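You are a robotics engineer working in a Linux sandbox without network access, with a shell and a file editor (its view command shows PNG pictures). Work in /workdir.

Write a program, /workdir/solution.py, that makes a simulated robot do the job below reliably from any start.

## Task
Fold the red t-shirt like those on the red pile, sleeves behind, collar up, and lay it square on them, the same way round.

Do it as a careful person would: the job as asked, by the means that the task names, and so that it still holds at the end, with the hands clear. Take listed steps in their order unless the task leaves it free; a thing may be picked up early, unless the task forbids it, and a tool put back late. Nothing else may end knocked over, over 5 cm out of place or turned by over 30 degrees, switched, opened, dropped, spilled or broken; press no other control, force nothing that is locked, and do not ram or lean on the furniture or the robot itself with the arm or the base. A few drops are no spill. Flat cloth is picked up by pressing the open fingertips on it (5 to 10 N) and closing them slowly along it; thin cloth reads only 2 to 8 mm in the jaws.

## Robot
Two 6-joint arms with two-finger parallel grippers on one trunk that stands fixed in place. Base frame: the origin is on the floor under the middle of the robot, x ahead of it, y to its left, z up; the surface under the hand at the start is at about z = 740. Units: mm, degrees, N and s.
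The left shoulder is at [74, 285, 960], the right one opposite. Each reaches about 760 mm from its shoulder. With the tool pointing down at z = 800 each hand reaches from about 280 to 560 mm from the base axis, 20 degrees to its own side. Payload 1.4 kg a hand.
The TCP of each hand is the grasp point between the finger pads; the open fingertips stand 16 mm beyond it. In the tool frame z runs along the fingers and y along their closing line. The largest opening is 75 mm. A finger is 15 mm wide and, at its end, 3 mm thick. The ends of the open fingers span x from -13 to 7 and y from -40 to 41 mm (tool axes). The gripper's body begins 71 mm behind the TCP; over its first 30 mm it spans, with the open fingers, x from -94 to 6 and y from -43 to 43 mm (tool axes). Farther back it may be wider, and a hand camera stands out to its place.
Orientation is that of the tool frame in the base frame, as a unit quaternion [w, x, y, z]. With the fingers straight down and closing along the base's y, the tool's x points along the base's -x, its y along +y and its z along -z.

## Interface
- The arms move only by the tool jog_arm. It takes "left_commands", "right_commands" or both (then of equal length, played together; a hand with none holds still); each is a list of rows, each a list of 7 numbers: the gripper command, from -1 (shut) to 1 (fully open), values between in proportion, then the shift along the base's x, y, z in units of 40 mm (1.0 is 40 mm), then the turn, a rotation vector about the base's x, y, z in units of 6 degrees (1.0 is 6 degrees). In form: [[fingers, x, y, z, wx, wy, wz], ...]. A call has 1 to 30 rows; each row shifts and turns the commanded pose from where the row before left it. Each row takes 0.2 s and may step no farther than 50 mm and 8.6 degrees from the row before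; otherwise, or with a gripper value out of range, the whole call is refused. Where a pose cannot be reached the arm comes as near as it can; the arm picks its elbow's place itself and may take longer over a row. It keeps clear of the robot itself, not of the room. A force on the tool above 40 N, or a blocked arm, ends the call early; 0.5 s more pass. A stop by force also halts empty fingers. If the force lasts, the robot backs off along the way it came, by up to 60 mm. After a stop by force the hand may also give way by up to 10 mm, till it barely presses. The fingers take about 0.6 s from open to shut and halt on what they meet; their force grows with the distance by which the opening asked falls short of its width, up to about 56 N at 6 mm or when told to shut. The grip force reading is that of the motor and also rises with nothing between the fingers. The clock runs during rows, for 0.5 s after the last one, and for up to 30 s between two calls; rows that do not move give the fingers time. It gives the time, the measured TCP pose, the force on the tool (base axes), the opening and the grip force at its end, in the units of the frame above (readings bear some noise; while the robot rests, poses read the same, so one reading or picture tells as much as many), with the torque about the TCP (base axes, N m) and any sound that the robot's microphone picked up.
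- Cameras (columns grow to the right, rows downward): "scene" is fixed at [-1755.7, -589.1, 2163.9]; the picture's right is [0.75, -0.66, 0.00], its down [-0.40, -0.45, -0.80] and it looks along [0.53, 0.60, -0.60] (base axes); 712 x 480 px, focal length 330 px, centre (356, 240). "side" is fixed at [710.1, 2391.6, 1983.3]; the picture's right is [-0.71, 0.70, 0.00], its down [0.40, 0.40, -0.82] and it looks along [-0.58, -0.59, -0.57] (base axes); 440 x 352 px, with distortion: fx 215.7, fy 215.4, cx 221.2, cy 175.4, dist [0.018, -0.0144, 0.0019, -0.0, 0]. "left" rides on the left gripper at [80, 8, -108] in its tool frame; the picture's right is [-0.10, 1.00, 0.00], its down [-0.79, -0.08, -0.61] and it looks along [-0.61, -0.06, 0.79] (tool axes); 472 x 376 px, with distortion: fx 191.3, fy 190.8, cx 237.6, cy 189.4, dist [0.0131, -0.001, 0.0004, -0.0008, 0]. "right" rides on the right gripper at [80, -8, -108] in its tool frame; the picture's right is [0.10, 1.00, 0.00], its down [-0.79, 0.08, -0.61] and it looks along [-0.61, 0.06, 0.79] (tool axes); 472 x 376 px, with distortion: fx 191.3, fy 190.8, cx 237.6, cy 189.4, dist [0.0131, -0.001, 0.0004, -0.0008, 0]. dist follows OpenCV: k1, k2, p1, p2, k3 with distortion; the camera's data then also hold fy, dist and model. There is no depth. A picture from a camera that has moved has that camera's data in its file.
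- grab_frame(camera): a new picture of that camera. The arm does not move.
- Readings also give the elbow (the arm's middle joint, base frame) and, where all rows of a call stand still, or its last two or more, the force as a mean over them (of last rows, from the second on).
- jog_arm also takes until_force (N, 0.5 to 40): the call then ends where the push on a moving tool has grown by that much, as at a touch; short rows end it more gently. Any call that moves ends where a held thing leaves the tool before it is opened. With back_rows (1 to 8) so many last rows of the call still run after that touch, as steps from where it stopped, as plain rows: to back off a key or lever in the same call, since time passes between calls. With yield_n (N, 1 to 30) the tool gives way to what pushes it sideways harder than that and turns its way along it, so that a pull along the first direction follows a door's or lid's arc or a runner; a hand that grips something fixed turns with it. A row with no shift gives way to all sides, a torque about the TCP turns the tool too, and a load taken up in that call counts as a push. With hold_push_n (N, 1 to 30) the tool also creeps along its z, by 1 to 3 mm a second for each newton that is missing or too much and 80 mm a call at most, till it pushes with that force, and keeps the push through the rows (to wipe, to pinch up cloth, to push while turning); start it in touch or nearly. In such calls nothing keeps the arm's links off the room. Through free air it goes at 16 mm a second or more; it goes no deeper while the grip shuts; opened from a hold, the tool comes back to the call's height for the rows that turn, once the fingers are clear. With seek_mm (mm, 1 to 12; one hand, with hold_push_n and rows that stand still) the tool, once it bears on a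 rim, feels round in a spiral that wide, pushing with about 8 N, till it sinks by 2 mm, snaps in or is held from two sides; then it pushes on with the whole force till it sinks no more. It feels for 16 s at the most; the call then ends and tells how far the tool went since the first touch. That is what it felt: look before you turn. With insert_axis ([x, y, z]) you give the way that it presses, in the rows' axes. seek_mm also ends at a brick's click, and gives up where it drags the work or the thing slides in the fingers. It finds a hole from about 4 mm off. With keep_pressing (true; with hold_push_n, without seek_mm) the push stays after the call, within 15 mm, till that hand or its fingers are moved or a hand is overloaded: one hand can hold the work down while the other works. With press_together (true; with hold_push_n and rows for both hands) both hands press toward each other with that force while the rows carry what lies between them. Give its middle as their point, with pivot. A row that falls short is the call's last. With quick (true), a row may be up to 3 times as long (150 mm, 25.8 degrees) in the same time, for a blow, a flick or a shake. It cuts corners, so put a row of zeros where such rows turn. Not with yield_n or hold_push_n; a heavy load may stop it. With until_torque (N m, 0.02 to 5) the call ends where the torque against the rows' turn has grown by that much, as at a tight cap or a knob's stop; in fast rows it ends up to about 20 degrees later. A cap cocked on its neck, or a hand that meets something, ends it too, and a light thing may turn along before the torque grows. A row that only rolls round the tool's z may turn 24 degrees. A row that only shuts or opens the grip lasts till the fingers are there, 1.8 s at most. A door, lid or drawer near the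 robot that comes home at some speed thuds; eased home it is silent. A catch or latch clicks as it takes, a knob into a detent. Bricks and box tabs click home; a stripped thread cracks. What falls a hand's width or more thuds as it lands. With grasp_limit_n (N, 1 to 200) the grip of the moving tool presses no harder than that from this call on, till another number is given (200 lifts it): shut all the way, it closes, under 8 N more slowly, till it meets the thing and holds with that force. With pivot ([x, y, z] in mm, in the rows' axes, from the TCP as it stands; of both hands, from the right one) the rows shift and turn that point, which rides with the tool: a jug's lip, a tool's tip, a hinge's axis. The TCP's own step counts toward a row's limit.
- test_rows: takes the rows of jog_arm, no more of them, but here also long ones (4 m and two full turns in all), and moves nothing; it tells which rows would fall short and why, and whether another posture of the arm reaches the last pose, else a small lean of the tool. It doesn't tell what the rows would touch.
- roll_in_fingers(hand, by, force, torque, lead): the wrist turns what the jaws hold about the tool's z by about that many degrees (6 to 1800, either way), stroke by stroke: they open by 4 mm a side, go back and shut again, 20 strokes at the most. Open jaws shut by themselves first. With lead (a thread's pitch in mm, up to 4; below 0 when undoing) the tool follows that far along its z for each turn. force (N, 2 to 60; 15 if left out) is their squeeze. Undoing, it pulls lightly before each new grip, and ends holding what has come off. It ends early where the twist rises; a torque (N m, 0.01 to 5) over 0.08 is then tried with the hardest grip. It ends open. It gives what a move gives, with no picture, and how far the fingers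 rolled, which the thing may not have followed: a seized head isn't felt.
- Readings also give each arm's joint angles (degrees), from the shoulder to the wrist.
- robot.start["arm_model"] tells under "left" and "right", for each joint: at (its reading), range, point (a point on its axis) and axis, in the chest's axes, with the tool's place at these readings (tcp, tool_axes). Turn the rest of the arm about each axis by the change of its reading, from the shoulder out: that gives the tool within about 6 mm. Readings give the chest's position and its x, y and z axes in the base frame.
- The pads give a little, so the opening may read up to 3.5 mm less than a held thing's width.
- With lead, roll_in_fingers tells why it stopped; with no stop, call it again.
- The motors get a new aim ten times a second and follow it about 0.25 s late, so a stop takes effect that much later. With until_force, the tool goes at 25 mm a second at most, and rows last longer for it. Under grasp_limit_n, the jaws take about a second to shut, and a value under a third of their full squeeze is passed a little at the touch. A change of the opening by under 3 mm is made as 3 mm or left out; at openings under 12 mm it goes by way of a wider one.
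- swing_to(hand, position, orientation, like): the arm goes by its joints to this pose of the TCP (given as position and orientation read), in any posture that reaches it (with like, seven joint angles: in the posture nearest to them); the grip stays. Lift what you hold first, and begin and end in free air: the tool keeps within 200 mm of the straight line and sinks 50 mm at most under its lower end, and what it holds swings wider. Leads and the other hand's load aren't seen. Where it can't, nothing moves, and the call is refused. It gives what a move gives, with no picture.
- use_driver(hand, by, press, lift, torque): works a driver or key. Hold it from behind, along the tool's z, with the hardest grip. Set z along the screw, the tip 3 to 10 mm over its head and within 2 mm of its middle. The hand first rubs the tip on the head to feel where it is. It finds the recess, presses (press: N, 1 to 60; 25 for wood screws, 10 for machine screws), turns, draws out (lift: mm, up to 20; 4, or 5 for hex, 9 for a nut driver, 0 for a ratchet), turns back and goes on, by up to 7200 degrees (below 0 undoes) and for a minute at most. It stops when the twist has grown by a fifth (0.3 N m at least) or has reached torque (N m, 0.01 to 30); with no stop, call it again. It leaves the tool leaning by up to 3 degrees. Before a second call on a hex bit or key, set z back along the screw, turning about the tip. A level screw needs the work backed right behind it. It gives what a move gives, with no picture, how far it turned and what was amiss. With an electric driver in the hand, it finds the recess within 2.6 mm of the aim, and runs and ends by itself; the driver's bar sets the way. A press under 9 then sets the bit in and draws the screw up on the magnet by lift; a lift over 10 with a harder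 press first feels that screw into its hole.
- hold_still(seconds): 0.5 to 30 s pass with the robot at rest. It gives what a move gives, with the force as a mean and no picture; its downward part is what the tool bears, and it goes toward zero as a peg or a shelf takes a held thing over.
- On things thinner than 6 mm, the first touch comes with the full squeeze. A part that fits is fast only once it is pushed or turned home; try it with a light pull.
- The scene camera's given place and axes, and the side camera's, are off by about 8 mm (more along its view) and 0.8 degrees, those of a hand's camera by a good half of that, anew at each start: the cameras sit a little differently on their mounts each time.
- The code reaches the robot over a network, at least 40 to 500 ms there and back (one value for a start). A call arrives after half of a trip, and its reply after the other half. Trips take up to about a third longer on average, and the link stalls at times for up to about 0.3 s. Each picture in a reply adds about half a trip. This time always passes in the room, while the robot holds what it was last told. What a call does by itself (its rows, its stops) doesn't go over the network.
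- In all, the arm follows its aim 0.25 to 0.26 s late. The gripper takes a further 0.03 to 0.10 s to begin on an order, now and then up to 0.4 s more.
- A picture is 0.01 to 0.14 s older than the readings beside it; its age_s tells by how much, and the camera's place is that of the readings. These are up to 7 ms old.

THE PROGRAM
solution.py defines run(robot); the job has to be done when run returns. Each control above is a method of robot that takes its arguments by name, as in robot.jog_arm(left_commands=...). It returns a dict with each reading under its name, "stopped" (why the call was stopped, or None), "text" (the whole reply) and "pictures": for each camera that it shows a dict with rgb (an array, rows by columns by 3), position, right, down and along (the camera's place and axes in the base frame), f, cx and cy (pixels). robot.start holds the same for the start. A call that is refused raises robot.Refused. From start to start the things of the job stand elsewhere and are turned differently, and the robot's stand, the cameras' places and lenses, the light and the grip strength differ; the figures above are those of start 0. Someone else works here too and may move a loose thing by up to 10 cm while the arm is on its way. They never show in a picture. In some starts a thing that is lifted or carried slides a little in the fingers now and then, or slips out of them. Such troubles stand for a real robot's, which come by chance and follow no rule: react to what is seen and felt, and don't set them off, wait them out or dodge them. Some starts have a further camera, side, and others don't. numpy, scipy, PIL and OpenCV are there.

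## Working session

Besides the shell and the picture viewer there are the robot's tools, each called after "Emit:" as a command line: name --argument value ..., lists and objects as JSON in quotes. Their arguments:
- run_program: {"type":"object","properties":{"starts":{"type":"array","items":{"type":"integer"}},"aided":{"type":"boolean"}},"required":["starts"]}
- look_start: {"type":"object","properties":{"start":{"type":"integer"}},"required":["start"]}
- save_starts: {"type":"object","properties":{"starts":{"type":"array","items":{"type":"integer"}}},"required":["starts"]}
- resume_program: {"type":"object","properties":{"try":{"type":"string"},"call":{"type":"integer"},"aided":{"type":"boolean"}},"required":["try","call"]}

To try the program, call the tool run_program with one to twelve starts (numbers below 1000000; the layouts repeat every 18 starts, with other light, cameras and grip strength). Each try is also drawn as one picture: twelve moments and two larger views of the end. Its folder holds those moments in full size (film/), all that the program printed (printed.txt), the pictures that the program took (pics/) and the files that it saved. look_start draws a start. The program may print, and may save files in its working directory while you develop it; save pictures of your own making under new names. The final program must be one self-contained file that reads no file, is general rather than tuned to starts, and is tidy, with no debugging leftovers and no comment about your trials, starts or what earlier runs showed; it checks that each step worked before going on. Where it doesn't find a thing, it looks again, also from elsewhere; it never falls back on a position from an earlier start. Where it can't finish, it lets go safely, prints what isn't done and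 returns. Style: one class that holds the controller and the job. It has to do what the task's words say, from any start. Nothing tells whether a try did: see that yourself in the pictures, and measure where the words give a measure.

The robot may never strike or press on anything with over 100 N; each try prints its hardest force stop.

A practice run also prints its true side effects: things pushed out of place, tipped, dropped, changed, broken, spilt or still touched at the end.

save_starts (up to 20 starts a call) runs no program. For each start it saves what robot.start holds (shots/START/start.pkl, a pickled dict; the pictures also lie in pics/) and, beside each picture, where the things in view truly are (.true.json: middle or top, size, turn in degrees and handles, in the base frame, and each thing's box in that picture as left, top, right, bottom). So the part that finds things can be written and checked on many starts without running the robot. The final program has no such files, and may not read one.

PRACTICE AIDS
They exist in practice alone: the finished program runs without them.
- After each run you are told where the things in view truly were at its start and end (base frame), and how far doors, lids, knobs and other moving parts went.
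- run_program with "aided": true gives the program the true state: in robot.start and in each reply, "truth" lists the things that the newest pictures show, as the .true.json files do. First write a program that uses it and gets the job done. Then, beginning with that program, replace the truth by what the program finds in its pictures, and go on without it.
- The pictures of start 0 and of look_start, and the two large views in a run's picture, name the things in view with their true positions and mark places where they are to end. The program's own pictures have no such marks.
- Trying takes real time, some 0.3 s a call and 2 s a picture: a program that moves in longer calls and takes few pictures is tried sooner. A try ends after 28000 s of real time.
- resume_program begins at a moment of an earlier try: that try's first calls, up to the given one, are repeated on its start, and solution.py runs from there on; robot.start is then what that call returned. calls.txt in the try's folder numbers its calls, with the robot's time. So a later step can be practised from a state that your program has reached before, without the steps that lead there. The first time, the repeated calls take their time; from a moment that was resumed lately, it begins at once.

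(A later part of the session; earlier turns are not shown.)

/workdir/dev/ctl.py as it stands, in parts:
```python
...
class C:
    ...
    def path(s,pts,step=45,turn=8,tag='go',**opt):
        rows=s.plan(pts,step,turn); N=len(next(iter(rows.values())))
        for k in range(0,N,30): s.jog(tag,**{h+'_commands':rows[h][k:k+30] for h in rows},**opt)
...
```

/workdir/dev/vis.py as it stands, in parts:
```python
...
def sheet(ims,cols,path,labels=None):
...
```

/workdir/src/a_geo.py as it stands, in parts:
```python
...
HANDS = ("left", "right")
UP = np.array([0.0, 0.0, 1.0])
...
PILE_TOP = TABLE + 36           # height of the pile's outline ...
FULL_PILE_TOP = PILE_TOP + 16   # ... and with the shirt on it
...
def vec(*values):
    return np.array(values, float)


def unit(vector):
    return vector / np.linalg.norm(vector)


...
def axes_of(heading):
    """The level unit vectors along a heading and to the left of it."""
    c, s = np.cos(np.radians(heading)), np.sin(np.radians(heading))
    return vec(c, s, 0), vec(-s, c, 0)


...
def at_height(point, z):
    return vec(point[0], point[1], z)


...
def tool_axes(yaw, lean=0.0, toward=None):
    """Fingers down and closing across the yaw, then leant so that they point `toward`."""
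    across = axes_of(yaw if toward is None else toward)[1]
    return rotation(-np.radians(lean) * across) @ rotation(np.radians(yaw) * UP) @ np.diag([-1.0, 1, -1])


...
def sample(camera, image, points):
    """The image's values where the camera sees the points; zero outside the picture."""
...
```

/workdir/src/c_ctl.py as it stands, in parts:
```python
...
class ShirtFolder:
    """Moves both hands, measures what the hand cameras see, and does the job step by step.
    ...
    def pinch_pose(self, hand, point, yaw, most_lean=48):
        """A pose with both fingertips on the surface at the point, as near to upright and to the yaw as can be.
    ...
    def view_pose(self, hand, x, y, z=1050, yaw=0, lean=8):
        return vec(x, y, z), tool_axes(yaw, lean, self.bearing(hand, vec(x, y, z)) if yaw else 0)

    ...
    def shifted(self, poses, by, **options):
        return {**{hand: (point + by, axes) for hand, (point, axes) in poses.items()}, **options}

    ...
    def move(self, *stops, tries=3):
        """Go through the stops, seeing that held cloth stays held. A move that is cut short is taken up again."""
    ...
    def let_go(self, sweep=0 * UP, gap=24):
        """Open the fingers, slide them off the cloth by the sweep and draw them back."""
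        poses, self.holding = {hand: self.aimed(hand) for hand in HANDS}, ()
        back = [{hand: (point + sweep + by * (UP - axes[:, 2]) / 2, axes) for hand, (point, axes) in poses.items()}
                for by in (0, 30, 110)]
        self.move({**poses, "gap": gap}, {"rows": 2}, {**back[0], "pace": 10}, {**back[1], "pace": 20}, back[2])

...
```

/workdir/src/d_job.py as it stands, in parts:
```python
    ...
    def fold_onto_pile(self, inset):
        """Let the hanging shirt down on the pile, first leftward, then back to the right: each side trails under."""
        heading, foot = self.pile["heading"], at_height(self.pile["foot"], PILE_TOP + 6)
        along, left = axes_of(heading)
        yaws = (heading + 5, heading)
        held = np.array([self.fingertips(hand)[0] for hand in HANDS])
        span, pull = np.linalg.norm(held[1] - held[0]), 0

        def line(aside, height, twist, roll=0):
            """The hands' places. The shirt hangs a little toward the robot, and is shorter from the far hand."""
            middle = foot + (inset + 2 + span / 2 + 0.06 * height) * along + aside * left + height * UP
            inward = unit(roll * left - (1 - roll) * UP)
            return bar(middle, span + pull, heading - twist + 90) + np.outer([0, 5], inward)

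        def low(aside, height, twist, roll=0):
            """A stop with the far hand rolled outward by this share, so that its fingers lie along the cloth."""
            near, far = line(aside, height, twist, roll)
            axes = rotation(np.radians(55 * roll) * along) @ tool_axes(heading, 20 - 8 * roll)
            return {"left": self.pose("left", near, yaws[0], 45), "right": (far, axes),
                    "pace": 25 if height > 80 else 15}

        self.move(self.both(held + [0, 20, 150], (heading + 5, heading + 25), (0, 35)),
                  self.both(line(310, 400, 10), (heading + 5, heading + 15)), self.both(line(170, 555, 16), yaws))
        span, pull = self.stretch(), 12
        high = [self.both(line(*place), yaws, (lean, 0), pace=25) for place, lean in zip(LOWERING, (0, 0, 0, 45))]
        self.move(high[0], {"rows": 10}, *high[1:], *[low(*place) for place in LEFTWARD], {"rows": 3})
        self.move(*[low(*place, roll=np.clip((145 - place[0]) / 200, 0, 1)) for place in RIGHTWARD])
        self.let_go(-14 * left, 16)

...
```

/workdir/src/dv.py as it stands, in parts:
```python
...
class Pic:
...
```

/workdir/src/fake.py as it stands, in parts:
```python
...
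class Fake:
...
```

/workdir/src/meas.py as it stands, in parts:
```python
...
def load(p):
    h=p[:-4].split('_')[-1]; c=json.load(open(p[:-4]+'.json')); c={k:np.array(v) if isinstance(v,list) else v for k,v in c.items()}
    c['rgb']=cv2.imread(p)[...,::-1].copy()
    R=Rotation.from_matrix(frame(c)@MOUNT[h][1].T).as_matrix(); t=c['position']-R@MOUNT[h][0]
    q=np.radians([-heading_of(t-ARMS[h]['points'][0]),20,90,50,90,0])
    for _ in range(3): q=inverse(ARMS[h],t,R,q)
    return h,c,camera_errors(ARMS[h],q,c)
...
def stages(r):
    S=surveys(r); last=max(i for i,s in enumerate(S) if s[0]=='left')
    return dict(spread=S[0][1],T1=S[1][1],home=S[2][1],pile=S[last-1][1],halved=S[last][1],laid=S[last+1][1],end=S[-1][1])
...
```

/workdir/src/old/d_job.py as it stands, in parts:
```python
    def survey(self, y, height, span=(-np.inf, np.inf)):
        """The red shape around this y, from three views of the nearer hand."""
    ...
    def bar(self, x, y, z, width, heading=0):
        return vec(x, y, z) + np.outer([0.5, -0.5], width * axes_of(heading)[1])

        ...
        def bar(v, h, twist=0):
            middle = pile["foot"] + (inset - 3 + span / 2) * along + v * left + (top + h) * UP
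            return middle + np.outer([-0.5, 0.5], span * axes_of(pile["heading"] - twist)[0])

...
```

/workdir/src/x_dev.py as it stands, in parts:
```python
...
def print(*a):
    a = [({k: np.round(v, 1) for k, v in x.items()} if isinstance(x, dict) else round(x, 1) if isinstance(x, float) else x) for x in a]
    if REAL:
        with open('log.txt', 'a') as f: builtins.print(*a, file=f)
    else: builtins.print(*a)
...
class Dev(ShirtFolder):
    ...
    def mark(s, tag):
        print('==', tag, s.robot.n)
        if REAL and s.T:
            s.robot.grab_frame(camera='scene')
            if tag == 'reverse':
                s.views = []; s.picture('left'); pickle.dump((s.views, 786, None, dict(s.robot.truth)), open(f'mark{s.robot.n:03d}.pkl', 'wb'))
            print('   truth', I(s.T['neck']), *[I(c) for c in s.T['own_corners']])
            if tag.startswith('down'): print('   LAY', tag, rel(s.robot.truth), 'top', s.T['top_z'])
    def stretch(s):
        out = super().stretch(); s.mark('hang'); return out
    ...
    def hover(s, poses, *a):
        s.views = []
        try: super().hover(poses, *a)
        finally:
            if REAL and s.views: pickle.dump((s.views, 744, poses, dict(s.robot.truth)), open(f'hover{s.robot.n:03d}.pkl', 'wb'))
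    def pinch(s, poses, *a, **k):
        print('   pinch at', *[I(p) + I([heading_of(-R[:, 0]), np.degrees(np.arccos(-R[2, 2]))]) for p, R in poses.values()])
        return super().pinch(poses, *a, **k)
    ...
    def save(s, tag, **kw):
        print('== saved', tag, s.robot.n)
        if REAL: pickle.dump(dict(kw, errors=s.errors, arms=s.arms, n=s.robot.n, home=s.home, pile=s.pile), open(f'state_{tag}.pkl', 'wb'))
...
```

```bash
cd /workdir; python3 - <<'E'
import glob
for d in sorted(glob.glob('runs/046*')+glob.glob('runs/038*')+glob.glob('runs/040*')+glob.glob('runs/037*')+glob.glob('runs/039*')):
    L=[l.split() for l in open(d+'/calls.txt')]; t=[float(l[1]) for l in L]; k=[l[3][0] for l in L]
    dt=[(i+1,round(t[i]-t[i-1],1),k[i]) for i in range(1,len(t))]
    # the last hover: two pictures in a row
    j=max(i for i in range(len(k)-1) if k[i]=='g' and k[i+1]=='g' and k[i-1]=='j' and (k[i+2]=='j') and (k[i-2]=='j') and t[i+3]-t[i+2]>2.5)
    print(d[5:],j+1,' '.join(f"{x[1]}{'' if x[2]=='j' else 'g'}" for x in dt[j+1:j+20]))
E
sed -n '/saved pushed/,/saved laid/p' runs/037_start57/log.txt | cut -c1-170
```

```text
037_start56 124 1.7 10.8 2.1 1.9 1.5 8.7 6.0 1.1 0.1g 9.8 3.6 0.1g 0.2g 6.5 0.2g 2.8 3.6 2.8 0.1g
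037_start57 109 1.6 6.4 2.1 2.1 1.4 9.4 5.2 1.0 0.9 0.1g 10.0 3.6 0.2g 0.2g 6.8 0.1g 2.8 3.6 2.8
037_start58 123 1.7 10.4 2.0 2.0 1.6 8.2 2.7 5.8 0.9 0.2g 8.5 3.6 0.2g 0.3g 6.9 0.1g 2.8 3.7 2.4
037_start61 110 1.7 14.7 2.0 1.9 1.6 9.1 6.0 1.2 0.2g 8.5 3.6 0.2g 0.3g 6.7 0.2g 2.9 3.7 2.4 0.2g
038_start108 120 2.1 10.6 2.2 2.5 1.7 8.4 5.8 1.4 8.6 4.0 7.0 3.1 3.9 2.5 0.5g 2.3 0.5g 2.2 0.5g
038_start109 93 1.8 10.8 2.1 2.4 1.7 9.1 5.4 1.2 9.1 3.9 6.6 3.2 3.8 3.1 0.3g 2.4 0.3g 2.0 0.3g
038_start113 124 1.6 10.5 1.9 2.2 1.4 8.5 5.3 0.9 8.6 3.6 6.5 2.8 3.5 2.3 0.1g 1.9 0.1g 1.7 0.1g
038_start117 120 1.6 15.1 2.0 2.0 1.5 4.0 5.8 1.0 9.0 3.7 6.5 2.8 3.6 2.3 0.2g 2.0 0.1g 1.8 0.2g
039_start108 123 2.2 10.5 2.3 2.4 1.8 9.4 6.0 1.2 0.4g 9.5 3.9 6.8 3.0 3.8 2.7 0.4g 2.4 0.4g 2.2
039_start113 124 1.6 11.0 1.9 1.9 1.5 3.4 2.7 5.5 1.0 0.1g 8.9 3.6 6.8 7.6 3.5 2.8 0.0g 1.9 0.1g
039_start117 123 1.9 10.5 2.0 2.0 1.5 8.3 6.0 0.9 0.2g 9.8 3.9 6.5 2.8 3.6 2.9 0.2g 2.0 0.1g 1.8
039_start95 123 1.6 10.3 2.1 1.9 1.5 8.8 5.5 0.9 0.1g 9.3 3.6 6.6 3.0 3.5 2.4 0.1g 2.0 0.1g 1.7
040_start75 109 2.2 6.3 2.4 2.5 1.9 4.1 3.0 5.7 1.3 0.5g 9.1 4.1 0.6g 6.9 0.6g 0.7g 0.8g 6.8 2.3
040_start76 122 1.9 14.3 1.9 2.4 1.6 8.9 5.0 1.3 0.3g 8.8 3.8 0.3g 6.7 0.3g 0.4g 0.5g 6.6 2.2 0.4g
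040_start77 122 1.8 11.4 1.9 2.0 1.5 4.8 5.3 0.9 0.1g 8.5 3.7 0.1g 6.5 0.1g 0.2g 0.1g 6.1 1.9 0.1g
040_start81 122 1.5 9.9 1.9 1.8 1.4 8.1 5.3 0.8 0.1g 8.4 3.6 0.0g 6.3 0.0g 0.1g 0.1g 6.0 1.9 0.0g
046_start120 106 1.9 10.4 2.5 2.3 1.6 8.3 5.5 1.1 8.8 3.8 6.6 2.9 3.7 3.0 0.3g 2.2 0.4g 2.0 0.3g
046_start121 108 1.5 6.9 1.9 2.1 1.5 13.2 5.1 0.9 1.0 0.8 8.8 3.6 6.3 2.7 3.6 2.7 0.0g 2.0 0.1g
046_start122 108 1.9 13.8 2.1 2.4 1.6 8.3 5.9 1.2 9.4 3.8 6.6 2.9 3.7 3.0 0.3g 2.3 0.3g 2.0 0.3g
046_start123 119 1.6 10.2 1.9 2.0 1.4 9.0 5.6 0.9 8.4 3.5 6.6 2.6 3.5 2.2 0.1g 1.8 0.1g 1.7 0.0g
== saved pushed 106
   collar [[655.9 259.9]
 [631.1 116. ]] axis -7.9 weft -7.5 warp -9.5
   pinch at [535 74 744][-8 33]
#111 695s t190.2 r[537 77 745] e[1 2 13] w71.8
#112 751s t196.6 r[544 81 745] e[8 6 17] w4.8
#113 771s t198.7 r[542 81 759] e[-1 0 2] w4.8
#114 791s t200.8 l[286 98 812] e[0 1 2] w55.9
   pinch at [285 97 740][-3 0]
#115 806s t202.2 l[285 96 741] e[0 -1 13] w55.9
#116 938s t211.6 l[287 93 741] e[2 -4 16] w8.1
#117 1021s t216.8 l[381 10 1332] e[3 0 -4] w6.7 r[621 -78 1320] e[3 2 -11] w4.4
#118 1031s t217.8 l[378 12 1330] e[6 0 -7] w6.7 r[622 -80 1327] e[-2 1 -4] w4.4
#119 1040s t218.7 l[375 14 1330] e[8 0 -7] w6.7 r[626 -78 1325] e[-3 5 -6] w4.4
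== hang 119
   truth [680 -107 1241] [610 -88 950] [647 -67 1314] [585 -65 1149] [618 -15 879]
#121 1139s t228.8 l[345 -190 1138] e[-2 -205 81] w4.1 r[608 -251 1126] e[-25 -226 69] w4.4
#122 1180s t232.4 l[357 18 1055] e[7 -1 1] w3.7 r[626 -23 1048] e[-7 0 -7] w4.4
== reverse 122
   truth [693 -24 940] [590 -189 795] [639 -16 1016] [572 -49 869] [567 -255 780]
#125 1282s t239.6 l[320 -304 809] e[9 3 5] w3.7 r[591 -322 803] e[0 0 0] w4.4
== down 125
   truth [662 -221 779] [588 -207 790] [604 -278 792] [551 -171 792] [567 -255 780]
   LAY down REL NR[-156 -117] FR[160 -129] FL[196 134] NL[-162 127] neck [185 -11] own [110 -1] [130 -71] [71 33] [92 -50] top 826.0
== saved laid 127
```

```bash
cd /workdir; python3 - <<'E'
import cv2,numpy as np
a=[cv2.imread(f'runs/046_start121/film/{n}.png') for n in ('08_190s','09_239s','10_268s')]
print(a[0].shape)
h,w=a[0].shape[:2]
im=np.hstack([cv2.resize(x[:int(h*.4),:int(w*.3)],None,fx=2.5,fy=2.5,interpolation=cv2.INTER_CUBIC) for x in a])
b=np.hstack([cv2.imread(f'runs/046_start121/pics/{n}.png') for n in ('127_left','130_left','131_right')])
b=cv2.resize(b,(im.shape[1],int(b.shape[0]*im.shape[1]/b.shape[1])))
cv2.imwrite('v/a.png',np.vstack([im,b]))
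E
```

```text
(400, 640, 3)
```

View /workdir/v/a.png

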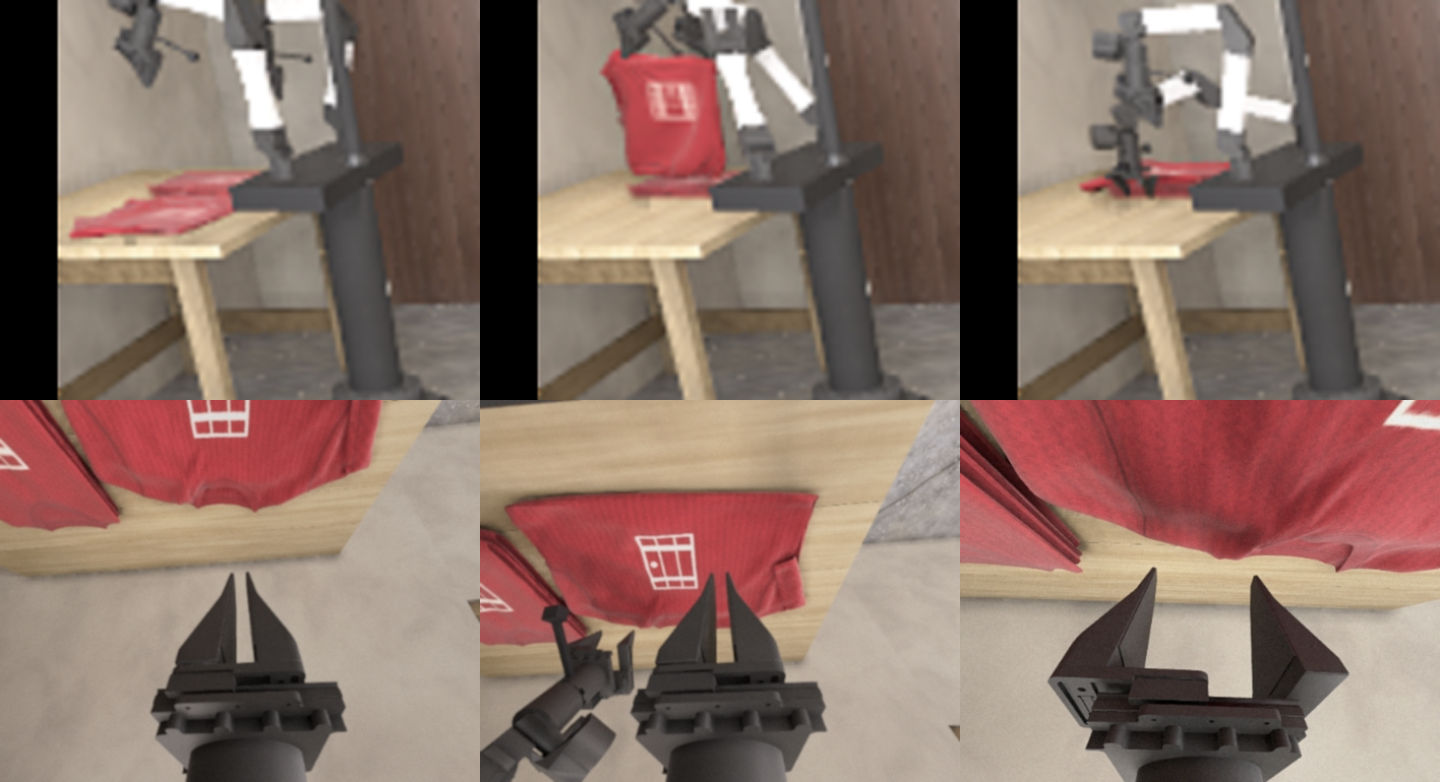

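```bash
cd /workdir/src; cat > t20.py <<'E'
from dv import *
import re
N=lambda s:np.array([float(x) for x in re.findall(r'-?\d+\.?\d*',s)])
X=np.load('/tmp/X.npy'); k=0; out=[]
for d in sorted(glob.glob('/workdir/runs/03[3-9]*')+glob.glob('/workdir/runs/04[045]*')):
    if not os.path.exists(d+'/log.txt'): continue
    L=open(d+'/log.txt').read().split('\n')
    p=max(i for i,l in enumerate(L) if 'saved pushed' in l)
    h=min(i for i,l in enumerate(L) if l.startswith('== hang') and i>p)
    G=lambda l:[(N(a),N(b),float(c)) for a,b,c in re.findall(r'[lr]\[(.*?)\] e\[(.*?)\] w([\d.]+)',l)]
    pins=[i for i in range(p,h) if 'pinch at' in L[i]]
    F=[G(l)[0] for l in L[pins[0]:pins[1]] if l.startswith('#') and ' r[' in l and ' l[' not in l]
    Nn=[G(l)[0] for l in L[pins[1]:h] if l.startswith('#') and ' r[' not in l]
    two=[G(l) for l in L[pins[1]:h] if l.startswith('#') and ' r[' in l]
    s0=np.linalg.norm((F[-2][0]-Nn[-1][0])[:2]); s1=np.linalg.norm((F[-1][0]-Nn[-1][0])[:2])
    sp=[np.linalg.norm((t[1][0]-t[0][0])[:2]) for t in two]
    u=unit(at_height(two[-1][1][0]-two[-1][0][0],0)); lag=[(t[0][1]-t[1][1])@u for t in two]
    after=[G(l) for l in L[h:] if l.startswith('#') and ' r[' in l and ' l[' in l][1:3]
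    out.append((X[k,0],f"{d[14:]:13} print {X[k,0]:.0f} mean {X[k,1]:4.0f} NR {X[k,2]:.0f} FR {X[k,4]:.0f} pinch span {s0:.0f} {s1:.0f} stretch {np.round(sp).astype(int)} lag {np.round(lag).astype(int)} wN {Nn[-1][2]} {two[-1][0][2]} {after[-1][0][2]} wF {F[-2][2]} {two[-1][1][2]} later span {[round(np.linalg.norm((t[1][0]-t[0][0])[:2])) for t in after]}")); k+=1
for _,l in sorted(out): print(l)
E
python3 t20.py
```

```text
045_start56   print 125 mean  -18 NR -183 FR 138 pinch span 259 257 stretch [250 255] lag [10 17] wN 6.1 3.4 3.4 wF 6.3 6.3 later span [266, 261]
044_start76   print 126 mean  -19 NR -188 FR 132 pinch span 269 266 stretch [260 266] lag [ 9 12] wN 3.4 3.1 2.9 wF 6.2 4.3 later span [277, 272]
033_start53   print 127 mean  -11 NR -165 FR 149 pinch span 265 261 stretch [258 263] lag [ 5 12] wN 5.7 1.7 1.7 wF 6.8 6.5 later span [271, 272]
040_start81   print 129 mean  -10 NR -179 FR 153 pinch span 269 270 stretch [260 265] lag [12 18] wN 7.2 6.8 6.5 wF 7.0 6.8 later span [275, 273]
035_start51   print 131 mean  -14 NR -173 FR 140 pinch span 258 257 stretch [246 252] lag [10 18] wN 4.2 3.9 3.6 wF 6.0 5.1 later span [260, 258]
033_start52   print 132 mean  -20 NR -168 FR 168 pinch span 263 257 stretch [251 256] lag [ 9 17] wN 3.9 3.6 3.2 wF 4.9 4.9 later span [267, 262]
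035_start65   print 132 mean  -10 NR -179 FR 149 pinch span 267 264 stretch [252 256] lag [15 22] wN 6.5 3.4 3.1 wF 7.4 7.4 later span [269, 265]
040_start76   print 132 mean  -21 NR -188 FR 122 pinch span 281 280 stretch [269 272] lag [12 21] wN 6.1 4.0 3.7 wF 5.7 5.7 later span [284, 280]
039_start108  print 132 mean  -10 NR -180 FR 142 pinch span 266 263 stretch [253 258] lag [12 18] wN 7.4 7.1 6.8 wF 6.8 6.8 later span [268, 263]
035_start54   print 134 mean  -10 NR -183 FR 158 pinch span 273 272 stretch [257 262] lag [16 23] wN 5.0 4.5 4.2 wF 7.3 7.0 later span [272, 266]
037_start58   print 136 mean   -9 NR -172 FR 151 pinch span 272 271 stretch [255 260] lag [16 23] wN 4.8 4.5 4.2 wF 6.3 6.0 later span [270, 269]
037_start61   print 136 mean   -6 NR -173 FR 155 pinch span 254 253 stretch [241 247] lag [13 19] wN 8.4 7.6 7.3 wF 7.6 7.6 later span [254, 253]
036_start60   print 137 mean   -8 NR -174 FR 156 pinch span 265 265 stretch [257 263] lag [11 16] wN 6.2 6.0 5.5 wF 5.8 5.5 later span [276, 272]
039_start95   print 138 mean  -12 NR -172 FR 159 pinch span 257 256 stretch [241 245] lag [15 23] wN 7.2 4.2 4.2 wF 6.9 6.9 later span [256, 252]
033_start37   print 140 mean   -8 NR -163 FR 167 pinch span 267 263 stretch [259 264] lag [ 5 11] wN 1.5 1.5 1.7 wF 7.0 6.7 later span [275, 274]
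034_start50   print 140 mean  -12 NR -181 FR 154 pinch span 270 267 stretch [258 260] lag [10 20] wN 6.5 5.1 4.6 wF 7.0 7.0 later span [270, 267]
036_start55   print 141 mean   -4 NR -160 FR 158 pinch span 249 246 stretch [231 236] lag [15 22] wN 4.8 4.6 4.4 wF 7.3 6.8 later span [247, 244]
036_start71   print 141 mean   -4 NR -164 FR 143 pinch span 256 256 stretch [248 253] lag [ 9 17] wN 6.2 3.5 3.0 wF 6.4 6.2 later span [264, 261]
034_start44   print 142 mean  -10 NR -187 FR 157 pinch span 269 269 stretch [258 263] lag [13 21] wN 7.9 6.8 6.1 wF 5.9 5.0 later span [274, 271]
034_start48   print 142 mean  -10 NR -171 FR 143 pinch span 253 252 stretch [240 246] lag [13 19] wN 6.4 5.8 5.2 wF 7.0 7.0 later span [256, 253]
039_start113  print 142 mean  -13 NR -170 FR 145 pinch span 254 251 stretch [240 245] lag [13 19] wN 4.6 4.6 4.3 wF 6.8 6.5 later span [254, 252]
037_start56   print 143 mean  -12 NR -180 FR 143 pinch span 266 265 stretch [260 266] lag [ 7 14] wN 5.7 3.1 3.1 wF 7.3 7.1 later span [281, 278]
036_start59   print 144 mean  -13 NR -171 FR 148 pinch span 258 256 stretch [246 250] lag [13 21] wN 6.7 6.2 4.6 wF 7.1 7.0 later span [261, 256]
034_start49   print 145 mean   -3 NR -167 FR 152 pinch span 256 255 stretch [250 256] lag [ 6 12] wN 6.5 3.9 3.6 wF 6.5 6.0 later span [265, 261]
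035_start63   print 146 mean    0 NR -174 FR 166 pinch span 267 268 stretch [261 268] lag [ 8 12] wN 5.4 3.1 3.1 wF 6.5 6.5 later span [278, 275]
040_start75   print 147 mean   -4 NR -178 FR 156 pinch span 261 261 stretch [250 253] lag [12 21] wN 5.1 5.1 4.7 wF 5.5 5.5 later span [265, 260]
039_start117  print 151 mean    8 NR -166 FR 164 pinch span 264 263 stretch [256 264] lag [ 9 13] wN 7.6 4.0 3.6 wF 7.6 7.2 later span [276, 272]
033_start40   print 155 mean   12 NR -157 FR 168 pinch span 263 260 stretch [258 266 273] lag [ 5  8 13] wN 2.0 2.0 2.0 wF 6.6 6.4 later span [280, 278]
040_start77   print 157 mean  -10 NR -174 FR 145 pinch span 264 264 stretch [255 259] lag [ 8 17] wN 3.8 3.6 3.6 wF 7.0 6.7 later span [273, 267]
037_start57   print 158 mean    8 NR -164 FR 163 pinch span 257 255 stretch [256 261 267] lag [ 1  8 12] wN 8.1 6.7 3.7 wF 4.8 4.4 later span [272, 272]
```

```bash
cd /workdir/src; grep -h "view.* top" ../runs/0{35,36,37,39,40}*/log.txt | awk '{for(i=1;i<=NF;i++) if($i=="top" && $(i+1)>800) printf "%s ", $(i+1)}'; echo; cat > t21.py <<'E'
from dv import *
from meas import stages
ims=[];names=[]
for r in sys.argv[1:]:
    d=f'/workdir/runs/{r}'
    if os.path.exists(d+'/log.txt'):
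        V=[x for x in (pickle.load(open(f,'rb')) for f in sorted(glob.glob(d+'/view*.pkl'))) if x[1]>780][0][0]
    else: V=stages(d)['laid']
    res=1.0; X=(250,690);Y=(-380,-20); Z=np.arange(770,836,2.)
    G=[np.dstack([np.log(c['rgb'][...,0].astype('f4')+6),np.log(c['rgb'][...,1].astype('f4')+6),np.ones(c['rgb'].shape[:2],'f4')]) for c in V]
    cost=[]
    for z in Z:
        P=np.dstack(np.broadcast_arrays(np.arange(X[1],X[0],-res)[:,None],np.arange(Y[1],Y[0],-res)[None],float(z)))
        S=[sample(c,g,P) for c,g in zip(V,G)]
        B=lambda x,s:cv2.GaussianBlur(x,(0,0),s)
        ok=[(s[...,2]>.99)&(s[...,0]>3.9) for s in S]
        F=[np.tanh((B(s[...,0],1.2)-B(s[...,0],10))/.04) for s in S]
        num=0;den=0
        for a,b in ((0,1),(0,2),(1,2)):
            w=(ok[a]&ok[b]).astype('f4'); num=num+w*(F[a]-F[b])**2; den=den+w*(F[a]**2+F[b]**2+.02)
        cost.append(B(num,8)/(B(den,8)+1e-6))
    cost=np.array(cost); H=Z[cost.argmin(0)]
    im=cv2.applyColorMap(np.clip((H-770)*255/64,0,255).astype('u1'),cv2.COLORMAP_JET)[...,::-1]
    p=Pic(V,800,X,Y,res); red=p.im[...,0]>p.im[...,1]*1.6; red=ndimage.binary_fill_holes(red); im=im*red[...,None]
    print(r,np.percentile(H[ndimage.binary_erosion(red,iterations=12)],[5,25,50,75,95]))
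    ims.append(np.vstack([p.im,im.astype('u1')])); names.append(r)
sheet(ims,5,'/workdir/v/a.png',names)
E
python3 t21.py 046_start120 046_start123 046_start122 036_start60 040_start81
```

```text
819.0 818.0 818.0 818.0 819.0 819.0 819.0 819.0 819.0 818.0 818.0 821.0 819.0 819.0 819.0 825.0 825.0 823.0 821.0 819.0 818.0 819.0 817.0 816.0 821.0 820.0 830.0 829.0 829.0 829.0 820.0 818.0 813.0 825.0 824.0 823.0 824.0 823.0 823.0 823.0 822.0 822.0 821.0 820.0 820.0 819.0 819.0 821.0 821.0 821.0 820.0 820.0 819.0 818.0 828.0 825.0 824.0 818.0 
046_start120 [770. 788. 796. 806. 830.]
046_start123 [770. 784. 796. 816. 834.]
046_start122 [770. 792. 800. 808. 830.]
036_start60 [770. 788. 794. 802. 828.]
040_start81 [770. 790. 798. 804. 832.]
```

View /workdir/v/a.png

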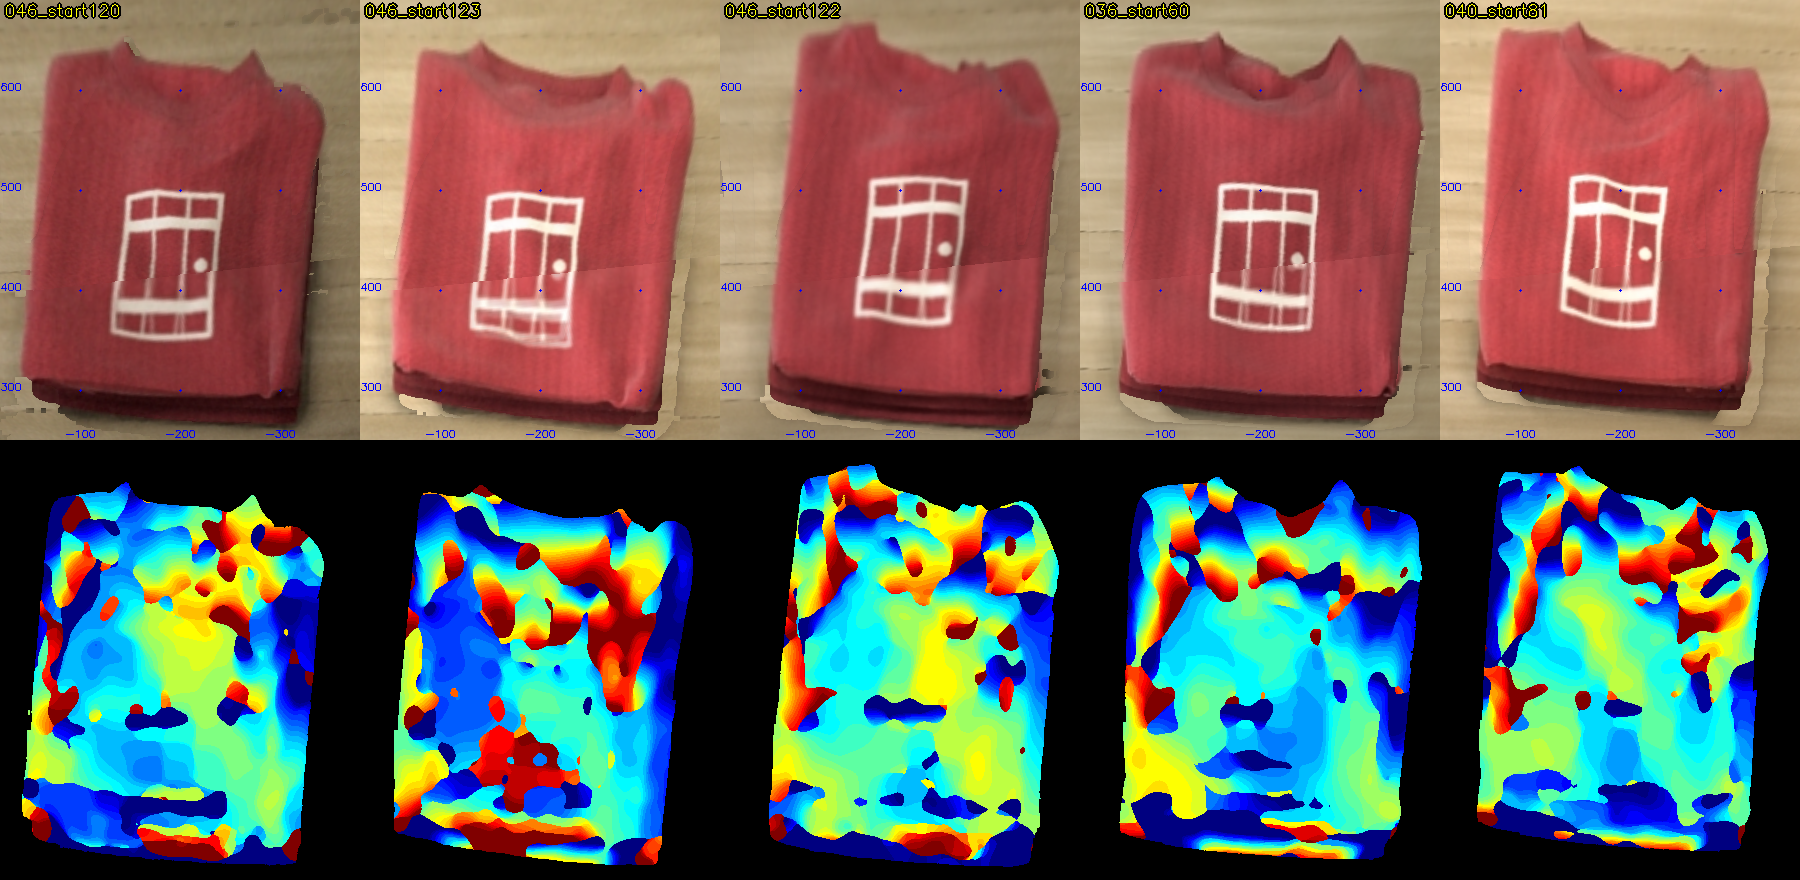

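```bash
cd /workdir/src; python3 - <<'E'
p='d_job.py'; s=open(p).read()
s=s.replace('''        span, pull = self.stretch(), 12
''','''        taut = self.stretch()
        inset -= 1.3 * max(0, taut - span + 2)      # a shirt that has crept through the near fingers hangs ahead
        span, pull = taut, 12
''')
open(p,'w').write(s)
E
cp y_cfg.py y_smooth.py
cat > y_cfg.py <<'E'
RESUME = None
TEST = None
def configure(d): pass
def draw_back(self, pile):
    heading, foot = pile["heading"], at_height(pile["foot"], PILE_TOP + 10)
    along = axes_of(heading)[0]
    ends = bar(foot + 38 * along, 205, heading)
    poses = {hand: self.pinch_pose(hand, point, heading + 90) for hand, point in zip(HANDS, ends)}
    self.hover(poses, 60)
    held = self.pinch(poses)
    self.mark('down pinched')
    ends = bar(foot + 12 * along + 14 * UP, 205, heading)
    goals = {hand: (end, poses[hand][1]) for hand, end in zip(HANDS, ends)}
    self.move(self.shifted(poses, 14 * UP, pace=10), {**goals, "pace": 6}, self.shifted(goals, -8 * UP, pace=6))
    self.mark('down drawn')
    self.let_go(gap=40)
def lay(self, inset):
    ShirtFolder.fold_onto_pile(self, inset + 30); self.save('laid')
    pile = self.pile
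    self.survey(pile['foot'][1], FULL_PILE_TOP)
    draw_back(self, pile)
Dev.fold_onto_pile = lay
Dev.return_pile = lambda s: None
E
sh ../mk; cat fake.py | head -60
```

```text
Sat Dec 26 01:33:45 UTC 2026
# offline dry run: follows the rows exactly, fakes the shapes and reports clearances
import sys,pickle,json,glob,os
os.environ['S']=sys.argv[1]
G={}; exec(open('/workdir/solution.py').read(),G); globals().update({k:v for k,v in G.items() if k not in('__name__','print')})
A=np.array
def segd(p,q,r,s):
    t=np.linspace(0,1,9)[:,None]; a=p+(q-p)*t; b=r+(s-r)*t
    return np.linalg.norm(a[:,None]-b[None],axis=2).min()
def caps(arm,q):
    p,R,P,Ax=forward(arm,q)
    return [(P[0],P[1],45),(P[1],P[2],42),(P[2],P[3],42),(P[3],p+R@A([-44,0,-150]),45),(p+R@A([-44,0,-150]),p+R@A([-44,0,-85]),50),(p+R@A([-30,0,-70]),p,22),(p+R@A([0,0,-130]),p+R@A([80,0,-115]),28)]
def clear(arms,q):
    c={h:caps(arms[h],q[h]) for h in HANDS}
    aa,i,j=min((segd(a,b,u,v)-r-t+(18 if 6 in (i,j) else 0),i,j) for i,(a,b,r) in enumerate(c['left']) for j,(u,v,t) in enumerate(c['right']))
    N='base upper fore wrist body finger cam'.split()
    if aa<38: print('     tight',round(aa),N[i],N[j],*[I(forward(arms[h],q[h])[0])+I([np.degrees(np.arccos(-forward(arms[h],q[h])[1][2,2]))]) for h in HANDS])
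    bd=1e9;tb=1e9
    for h in HANDS:
        for a,b,r in c[h][2:]:
            P=a+(b-a)*np.linspace(0,1,5)[:,None]
            bd=min(bd,np.linalg.norm(P-np.clip(P,[-100,-420,830],[110,420,900]),axis=1).min()-r)
        for a,b,r in (c[h][4],c[h][6]): tb=min(tb,min(a[2],b[2])-r-740)
    return aa,bd,tb
class Fake:
    Refused=KeyError
    def __init__(s,n):
        s.start=pickle.load(open(f'/workdir/shots/{n}/start.pkl','rb')); s.L=dict(s.start); s.t=0
        s.arms={h:read_arm(s.start,h) for h in HANDS}; s.q={h:s.arms[h]['at'] for h in HANDS}; s.T={}
        for f in glob.glob(f'/workdir/shots/{n}/pics/*.true.json')+glob.glob(f'/workdir/shots/{n%18+18}/pics/*.true.json'):
            for t in json.load(open(f))['things']: s.T[(t['name'][0],t['centre'][2]>760 and 'neck' not in t)]=t
    def jog_arm(s,**kw):
        L=s.L=dict(s.L); worst=A([1e9]*3); n=len(kw.get('left_commands',kw.get('right_commands'))); assert n<=30; dq=0
        for i in range(n):
            for h in HANDS:
                if h+'_commands' not in kw: continue
                r=A(kw[h+'_commands'][i]); assert np.linalg.norm(r[1:4])*40<=50 and np.linalg.norm(r[4:])*6<=8.6 and abs(r[0])<=1,r
                p=A(L[h+'_position'])+40*r[1:4]; R=rotation(np.radians(6*r[4:]))@Rotation.from_quat(np.roll(L[h+'_orientation'],-1)).as_matrix()
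                L[h+'_position']=list(p); L[h+'_orientation']=list(np.roll(Rotation.from_matrix(R).as_quat(),1)); L[h+'_gripper_width']=max(5,round((r[0]+1)*37.5,1))
                q=inverse(s.arms[h],p,R,s.q[h]); dq=max(dq,np.abs(q-s.q[h]).max()); s.q[h]=q; L[h+'_joint angles']=list(np.insert(np.degrees(q),2,0))
            worst=np.minimum(worst,clear(s.arms,s.q))
        s.t+=n*.2+.5; L['time']=round(s.t,1); L['text']=''
        if n>1 and (os.environ.get('V') or worst[0]<45 or worst[1]<25 or dq>.3): print(f'[{n}: arm {worst[0]:.0f} body {worst[1]:.0f} table {worst[2]:.0f} dq {np.degrees(dq):.0f}]',*[I(L[h+'_position']) for h in HANDS])
        return L
def poly(P,prt=None):
    P=A(P,float); o=evenly(np.vstack([np.linspace(a,b,int(np.linalg.norm(a-b)/2)+1,endpoint=False) for a,b in zip(P,np.roll(P,-1,0))]))
    m=np.zeros(GRID.shape[:2],'u1'); cv2.fillPoly(m,[((P-GRID[0,0,:2])/CELL)[:,::-1].astype('i4')],1)
    return {'outline':o,'area':GRID[m>0][:,:2],'print':A([prt])+A([(a,b) for a in (-50,0,50) for b in range(-50,50)]+[(a,b) for a in range(-50,50) for b in (-50,50)]) if prt is not None else np.zeros((0,2))}
def placed(foot,h,P,prt=113): u,v=axes_of(h); return poly([(foot+a*u+b*v)[:2] for a,b in P],(foot+prt*u)[:2])
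PILE=[(0,-136),(318,-136),(328,-82),(342,-69),(328,-40),(328,40),(342,69),(328,82),(318,136),(0,136)]
HALF=[(0,-222),(290,-222),(335,-82),(350,-69),(335,-40),(335,40),(350,69),(335,82),(290,222),(0,222)]
def scene(f):
    t=f.T.get(('f',True),{'centre':[370,-538,769],'yaw':-91}); h=t['yaw']+90; k=A(f.T[('r',False)]['own_corners'])[:,:2]
    s=unit(k[1]-k[0]); n=A([s[1],-s[0]]); R=lambda a,b:k[0]+a*s+b*n
    return [at_height(t['centre'],0)-182*axes_of(h)[0],h],poly([R(0,0),R(180,25),R(370,0),R(380,70),R(500,60),R(540,330),R(470,330),R(-15,60)])
if __name__=='__main__':
    exec(open('fake_cfg.py').read())
```

```bash
cd /workdir/src; cat fake_cfg.py; cat > t22.py <<'E'
import sys; sys.argv=['x','0']
src=open('fake.py').read().replace("if __name__=='__main__':","if 0:")
exec(src); os.environ['V']='1'
f=Fake(0); d=Dev(f)
d.move({'left':d.view_pose('left',260,330,1000),'right':d.view_pose('right',408,-180,1090,0,28)})
print('--')
pile={'foot':vec(290,-185,0),'heading':-5}
G['draw_back'](d,pile)
E
python3 t22.py; python3 fake.py 0 2>&1 | tail -12
```

```text
f=Fake(int(sys.argv[1])); pile,heap=scene(f); stage=[]
G['red_shapes']=lambda c,z,*a:[placed(*pile,PILE),heap if not stage else stage[-1]]
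G['fit_errors']=lambda c,d,s:s*0
Dev.picture=lambda s,h:{'position':s.aimed(h)[0],'right':UP,'down':UP,'along':UP}
Dev.calibrate=ShirtFolder.calibrate; G['still_there']=lambda *a:True
G['stage_of']=lambda s:['heap','spread','halved'][len(stage)]
def wrap(name,after):
    o=getattr(ShirtFolder,name)
    def w(s,*a): print('--',name,round(f.t)); r=o(s,*a); after(s,*a); return r
    setattr(Dev,name,w)
wrap('spread_out',lambda s,h,y:stage.append(placed(vec(207,y,0),0,[(0,-222),(520,-222),(520,222),(0,222)],335)))
wrap('fold_hem',lambda s,sh:stage.append(placed(vec(274,250,0),-5,HALF)))
wrap('push',lambda s,tr,tu,c:pile.__setitem__(slice(0,2),[middle_of(s.pile)+tr-184*axes_of(s.pile['heading']+tu)[0],s.pile['heading']+tu]))
wrap('pinch_side',lambda *a:0); wrap('fold_onto_pile',lambda *a:0)
o=ShirtFolder.pose
def pose(s,h,p,y,l=0):
    r=o(s,h,p,y,l); got=s.fingertips(h,s.solve(h,*r))[0]
    if not s.reaches(h,*r): print('  unreachable',h,I(p),I(got-p))
    return r
Dev.pose=pose
Dev.stretch=lambda s:np.linalg.norm(s.aimed('left')[0]-s.aimed('right')[0])+12
t=time.time(); G['run'](f); print('sim',round(f.t),'cpu',round(time.time()-t))
[7: arm 196 body 154 table 268 dq 11] [258 330 1016] [400 -180 1104]
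--
     tight 35 cam body [334 -82 872][0] [314 -291 872][0]
[12: arm 35 body 159 table 167 dq 13] [334 -82 872] [314 -291 872]
   pinch at [334 -82 786][64 0] [314 -291 786][85 0]
     tight 35 cam body [334 -82 843][0] [314 -291 843][0]
     tight 35 cam body [334 -82 814][0] [314 -291 814][0]
     tight 35 cam body [334 -82 802][0] [314 -291 802][0]
     tight 35 cam body [334 -82 790][0] [314 -291 790][0]
[4: arm 35 body 158 table 85 dq 7] [334 -82 790] [314 -291 790]
     tight 35 cam body [334 -82 789][0] [314 -291 789][0]
     tight 35 cam body [334 -82 789][0] [314 -291 789][0]
     tight 35 cam body [334 -82 789][0] [314 -291 789][0]
     tight 35 cam body [334 -82 788][0] [314 -291 788][0]
     tight 35 cam body [334 -82 788][0] [314 -291 788][0]
     tight 35 cam body [334 -82 788][0] [314 -291 788][0]
     tight 35 cam body [334 -82 788][0] [314 -291 788][0]
     tight 35 cam body [334 -82 787][0] [314 -291 787][0]
     tight 35 cam body [334 -82 787][0] [314 -291 787][0]
     tight 35 cam body [334 -82 787][0] [314 -291 787][0]
     tight 35 cam body [334 -82 787][0] [314 -291 787][0]
     tight 35 cam body [334 -82 787][0] [314 -291 787][0]
[12: arm 35 body 158 table 82 dq 0] [334 -82 787] [314 -291 787]
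== down pinched 4
     tight 35 cam body [334 -82 797][0] [314 -291 797][0]
     tight 35 cam body [334 -82 806][0] [314 -291 806][0]
     tight 35 cam body [334 -82 816][0] [314 -291 816][0]
     tight 34 cam body [328 -83 816][0] [309 -290 816][0]
     tight 34 cam body [322 -83 816][0] [303 -289 816][0]
     tight 33 cam body [317 -83 816][0] [298 -289 816][0]
     tight 33 cam body [311 -84 816][1] [293 -288 816][0]
     tight 33 cam body [311 -84 812][1] [293 -288 812][0]
     tight 33 cam body [311 -84 808][1] [293 -288 808][0]
[9: arm 33 body 137 table 92 dq 2] [311 -84 808] [293 -288 808]
== down drawn 5
     tight 33 cam body [311 -84 808][1] [293 -288 808][0]
     tight 33 cam body [311 -84 808][1] [293 -288 808][0]
     tight 33 cam body [311 -84 808][1] [293 -288 808][0]
     tight 33 cam body [311 -84 808][1] [293 -288 808][0]
     tight 33 cam body [311 -84 823][1] [293 -288 823][0]
     tight 33 cam body [311 -84 838][1] [293 -288 838][0]
     tight 33 cam body [311 -84 878][1] [293 -288 878][0]
     tight 33 cam body [311 -84 918][1] [293 -288 918][0]
[8: arm 33 body 137 table 103 dq 10] [311 -84 918] [293 -288 918]
   tool z [ 20.8   8.4 -97.4] gap 38.2 from [ 496.6 -632.8  745.7] reach 0111111
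-- push 117
   tool z [  0.4   8.7 -99.6] gap 64.0 from [ 482.6 -513.6  741.1] reach 1111111
-- pinch_side 139
[13: arm 185 body 155 table 95 dq 24] [278 330 966] [523 98 827]
   pinch at [533 97 744][-5 39]
   pinch at [274 108 740][0 0]
-- fold_onto_pile 156
[25: arm 83 body 22 table 76 dq 9] [264 -283 815] [547 -326 813]
[9: arm 71 body 17 table 76 dq 7] [250 -261 909] [531 -383 899]
[8: arm 509 body 166 table 191 dq 23] [258 330 1016] [254 -300 1046]
sim 186 cpu 23
```

```bash
cd /workdir/src; sed -i 's/point, heading + 90)/point, heading - 90)/' y_cfg.py; sh ../mk; python3 t22.py | grep -v tight
```

```text
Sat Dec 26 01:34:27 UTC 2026
[7: arm 196 body 154 table 268 dq 11] [258 330 1016] [400 -180 1104]
--
[14: arm 26 body 158 table 167 dq 18] [334 -82 872] [314 -291 872]
   pinch at [334 -82 786][-95 0] [314 -291 786][-95 0]
[4: arm 25 body 150 table 85 dq 8] [334 -82 790] [314 -291 790]
[12: arm 25 body 150 table 82 dq 0] [334 -82 787] [314 -291 787]
== down pinched 4
[9: arm 21 body 129 table 92 dq 3] [311 -84 808] [293 -288 808]
== down drawn 5
[8: arm 21 body 129 table 103 dq 11] [311 -84 918] [293 -288 918]
```

```bash
cd /workdir/src; python3 - <<'E'
s=open('y_cfg.py').read()
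s=s.replace('''{hand: self.pinch_pose(hand, point, heading - 90) for hand, point in zip(HANDS, ends)}''','''{hand: (end, tool_axes(heading - 90, lean)) for hand, end, lean in zip(HANDS, ends, (20, 0))}''')
s=s.replace("foot + 38 * along","foot + 35 * along")
open('y_cfg.py','w').write(s)
E
sh ../mk; python3 t22.py | grep -v tight
```

```text
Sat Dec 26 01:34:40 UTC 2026
[7: arm 196 body 154 table 268 dq 11] [258 330 1016] [400 -180 1104]
--
[14: arm 60 body 151 table 167 dq 8] [334 -80 871] [316 -290 872]
   pinch at [334 -86 786][-95 20] [316 -290 786][-95 0]
[4: arm 60 body 152 table 85 dq 8] [334 -80 789] [316 -290 790]
[12: arm 60 body 152 table 82 dq 0] [334 -80 786] [316 -290 787]
== down pinched 4
[9: arm 60 body 129 table 92 dq 3] [311 -78 807] [293 -288 808]
== down drawn 5
[8: arm 60 body 129 table 103 dq 11] [313 -60 914] [293 -288 918]
```

Emit:
run_program --starts '[82,83,84,85]' --aided true

```text
start 82: the program ran to its end; ended at 352 s after 140 calls; force stops 0; side effects: shirt pile was pushed out of place; picture: runs/047_start82/film.png
truly, at the start (base frame, mm): red t-shirt middle [421.0, 18.0, 756.0], its own corners (two of the hem, then the upper outer ends) [[442.0, 407.0, 743.0], [561.0, 58.0, 742.0], [553.0, -71.0, 741.0], [479.0, -137.0, 741.0]], the middle of its top edge [265.0, -166.0, 746.0], 32% lying open; folded red t-shirt middle [486.0, -451.0, 769.0], turned -71.0 degrees; folded red t-shirt middle [486.0, -448.0, 749.0], turned -74.0 degrees
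truly, at the end (base frame, mm): red t-shirt middle [456.0, -193.0, 791.0], its own corners (two of the hem, then the upper outer ends) [[573.0, -170.0, 781.0], [565.0, -309.0, 802.0], [554.0, -175.0, 784.0], [487.0, -236.0, 780.0]], the middle of its top edge [640.0, -187.0, 781.0], 30% lying open; folded red t-shirt middle [480.0, -204.0, 769.0], turned -94.0 degrees; folded red t-shirt middle [482.0, -209.0, 749.0], turned -95.0 degrees

start 83: the program ran to its end; ended at 303 s after 158 calls; force stops 0; side effects: shirt pile was pushed out of place; picture: runs/047_start83/film.png
truly, at the start (base frame, mm): red t-shirt middle [459.0, -65.0, 756.0], its own corners (two of the hem, then the upper outer ends) [[547.0, 315.0, 743.0], [604.0, -49.0, 742.0], [574.0, -175.0, 741.0], [489.0, -228.0, 741.0]], the middle of its top edge [274.0, -219.0, 746.0], 33% lying open
truly, at the end (base frame, mm): red t-shirt middle [465.0, -230.0, 791.0], its own corners (two of the hem, then the upper outer ends) [[600.0, -220.0, 781.0], [561.0, -292.0, 792.0], [528.0, -232.0, 803.0], [529.0, -281.0, 780.0]], the middle of its top edge [647.0, -259.0, 781.0], 29% lying open; folded red t-shirt middle [481.0, -234.0, 769.0], turned -98.0 degrees; folded red t-shirt middle [483.0, -241.0, 749.0], turned -98.0 degrees

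start 84: the program ran to its end; ended at 305 s after 144 calls; force stops 0; side effects: shirt pile was pushed out of place; picture: runs/047_start84/film.png
truly, at the start (base frame, mm): red t-shirt middle [399.0, -39.0, 756.0], its own corners (two of the hem, then the upper outer ends) [[419.0, 350.0, 743.0], [539.0, 2.0, 742.0], [531.0, -127.0, 741.0], [457.0, -194.0, 741.0]], the middle of its top edge [244.0, -224.0, 746.0], 33% lying open; folded red t-shirt middle [423.0, -475.0, 769.0], turned -85.0 degrees; folded red t-shirt middle [426.0, -466.0, 749.0], turned -87.0 degrees
truly, at the end (base frame, mm): red t-shirt middle [459.0, -197.0, 791.0], its own corners (two of the hem, then the upper outer ends) [[584.0, -196.0, 791.0], [561.0, -277.0, 785.0], [512.0, -175.0, 796.0], [523.0, -257.0, 780.0]], the middle of its top edge [653.0, -209.0, 781.0], 30% lying open; folded red t-shirt middle [476.0, -208.0, 769.0], turned -95.0 degrees; folded red t-shirt middle [477.0, -214.0, 749.0], turned -96.0 degrees

start 85: the program ran to its end; ended at 272 s after 146 calls; force stops 0; side effects: shirt pile was pushed out of place; picture: runs/047_start85/film.png
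truly, at the start (base frame, mm): red t-shirt middle [424.0, 45.0, 756.0], its own corners (two of the hem, then the upper outer ends) [[479.0, 431.0, 743.0], [567.0, 73.0, 742.0], [548.0, -55.0, 741.0], [468.0, -114.0, 741.0]], the middle of its top edge [253.0, -125.0, 746.0], 33% lying open
truly, at the end (base frame, mm): red t-shirt middle [456.0, -190.0, 791.0], its own corners (two of the hem, then the upper outer ends) [[570.0, -213.0, 785.0], [574.0, -257.0, 781.0], [518.0, -169.0, 792.0], [547.0, -229.0, 780.0]], the middle of its top edge [638.0, -198.0, 781.0], 28% lying open; folded red t-shirt middle [472.0, -200.0, 769.0], turned -93.0 degrees; folded red t-shirt middle [476.0, -205.0, 749.0], turned -94.0 degrees
```

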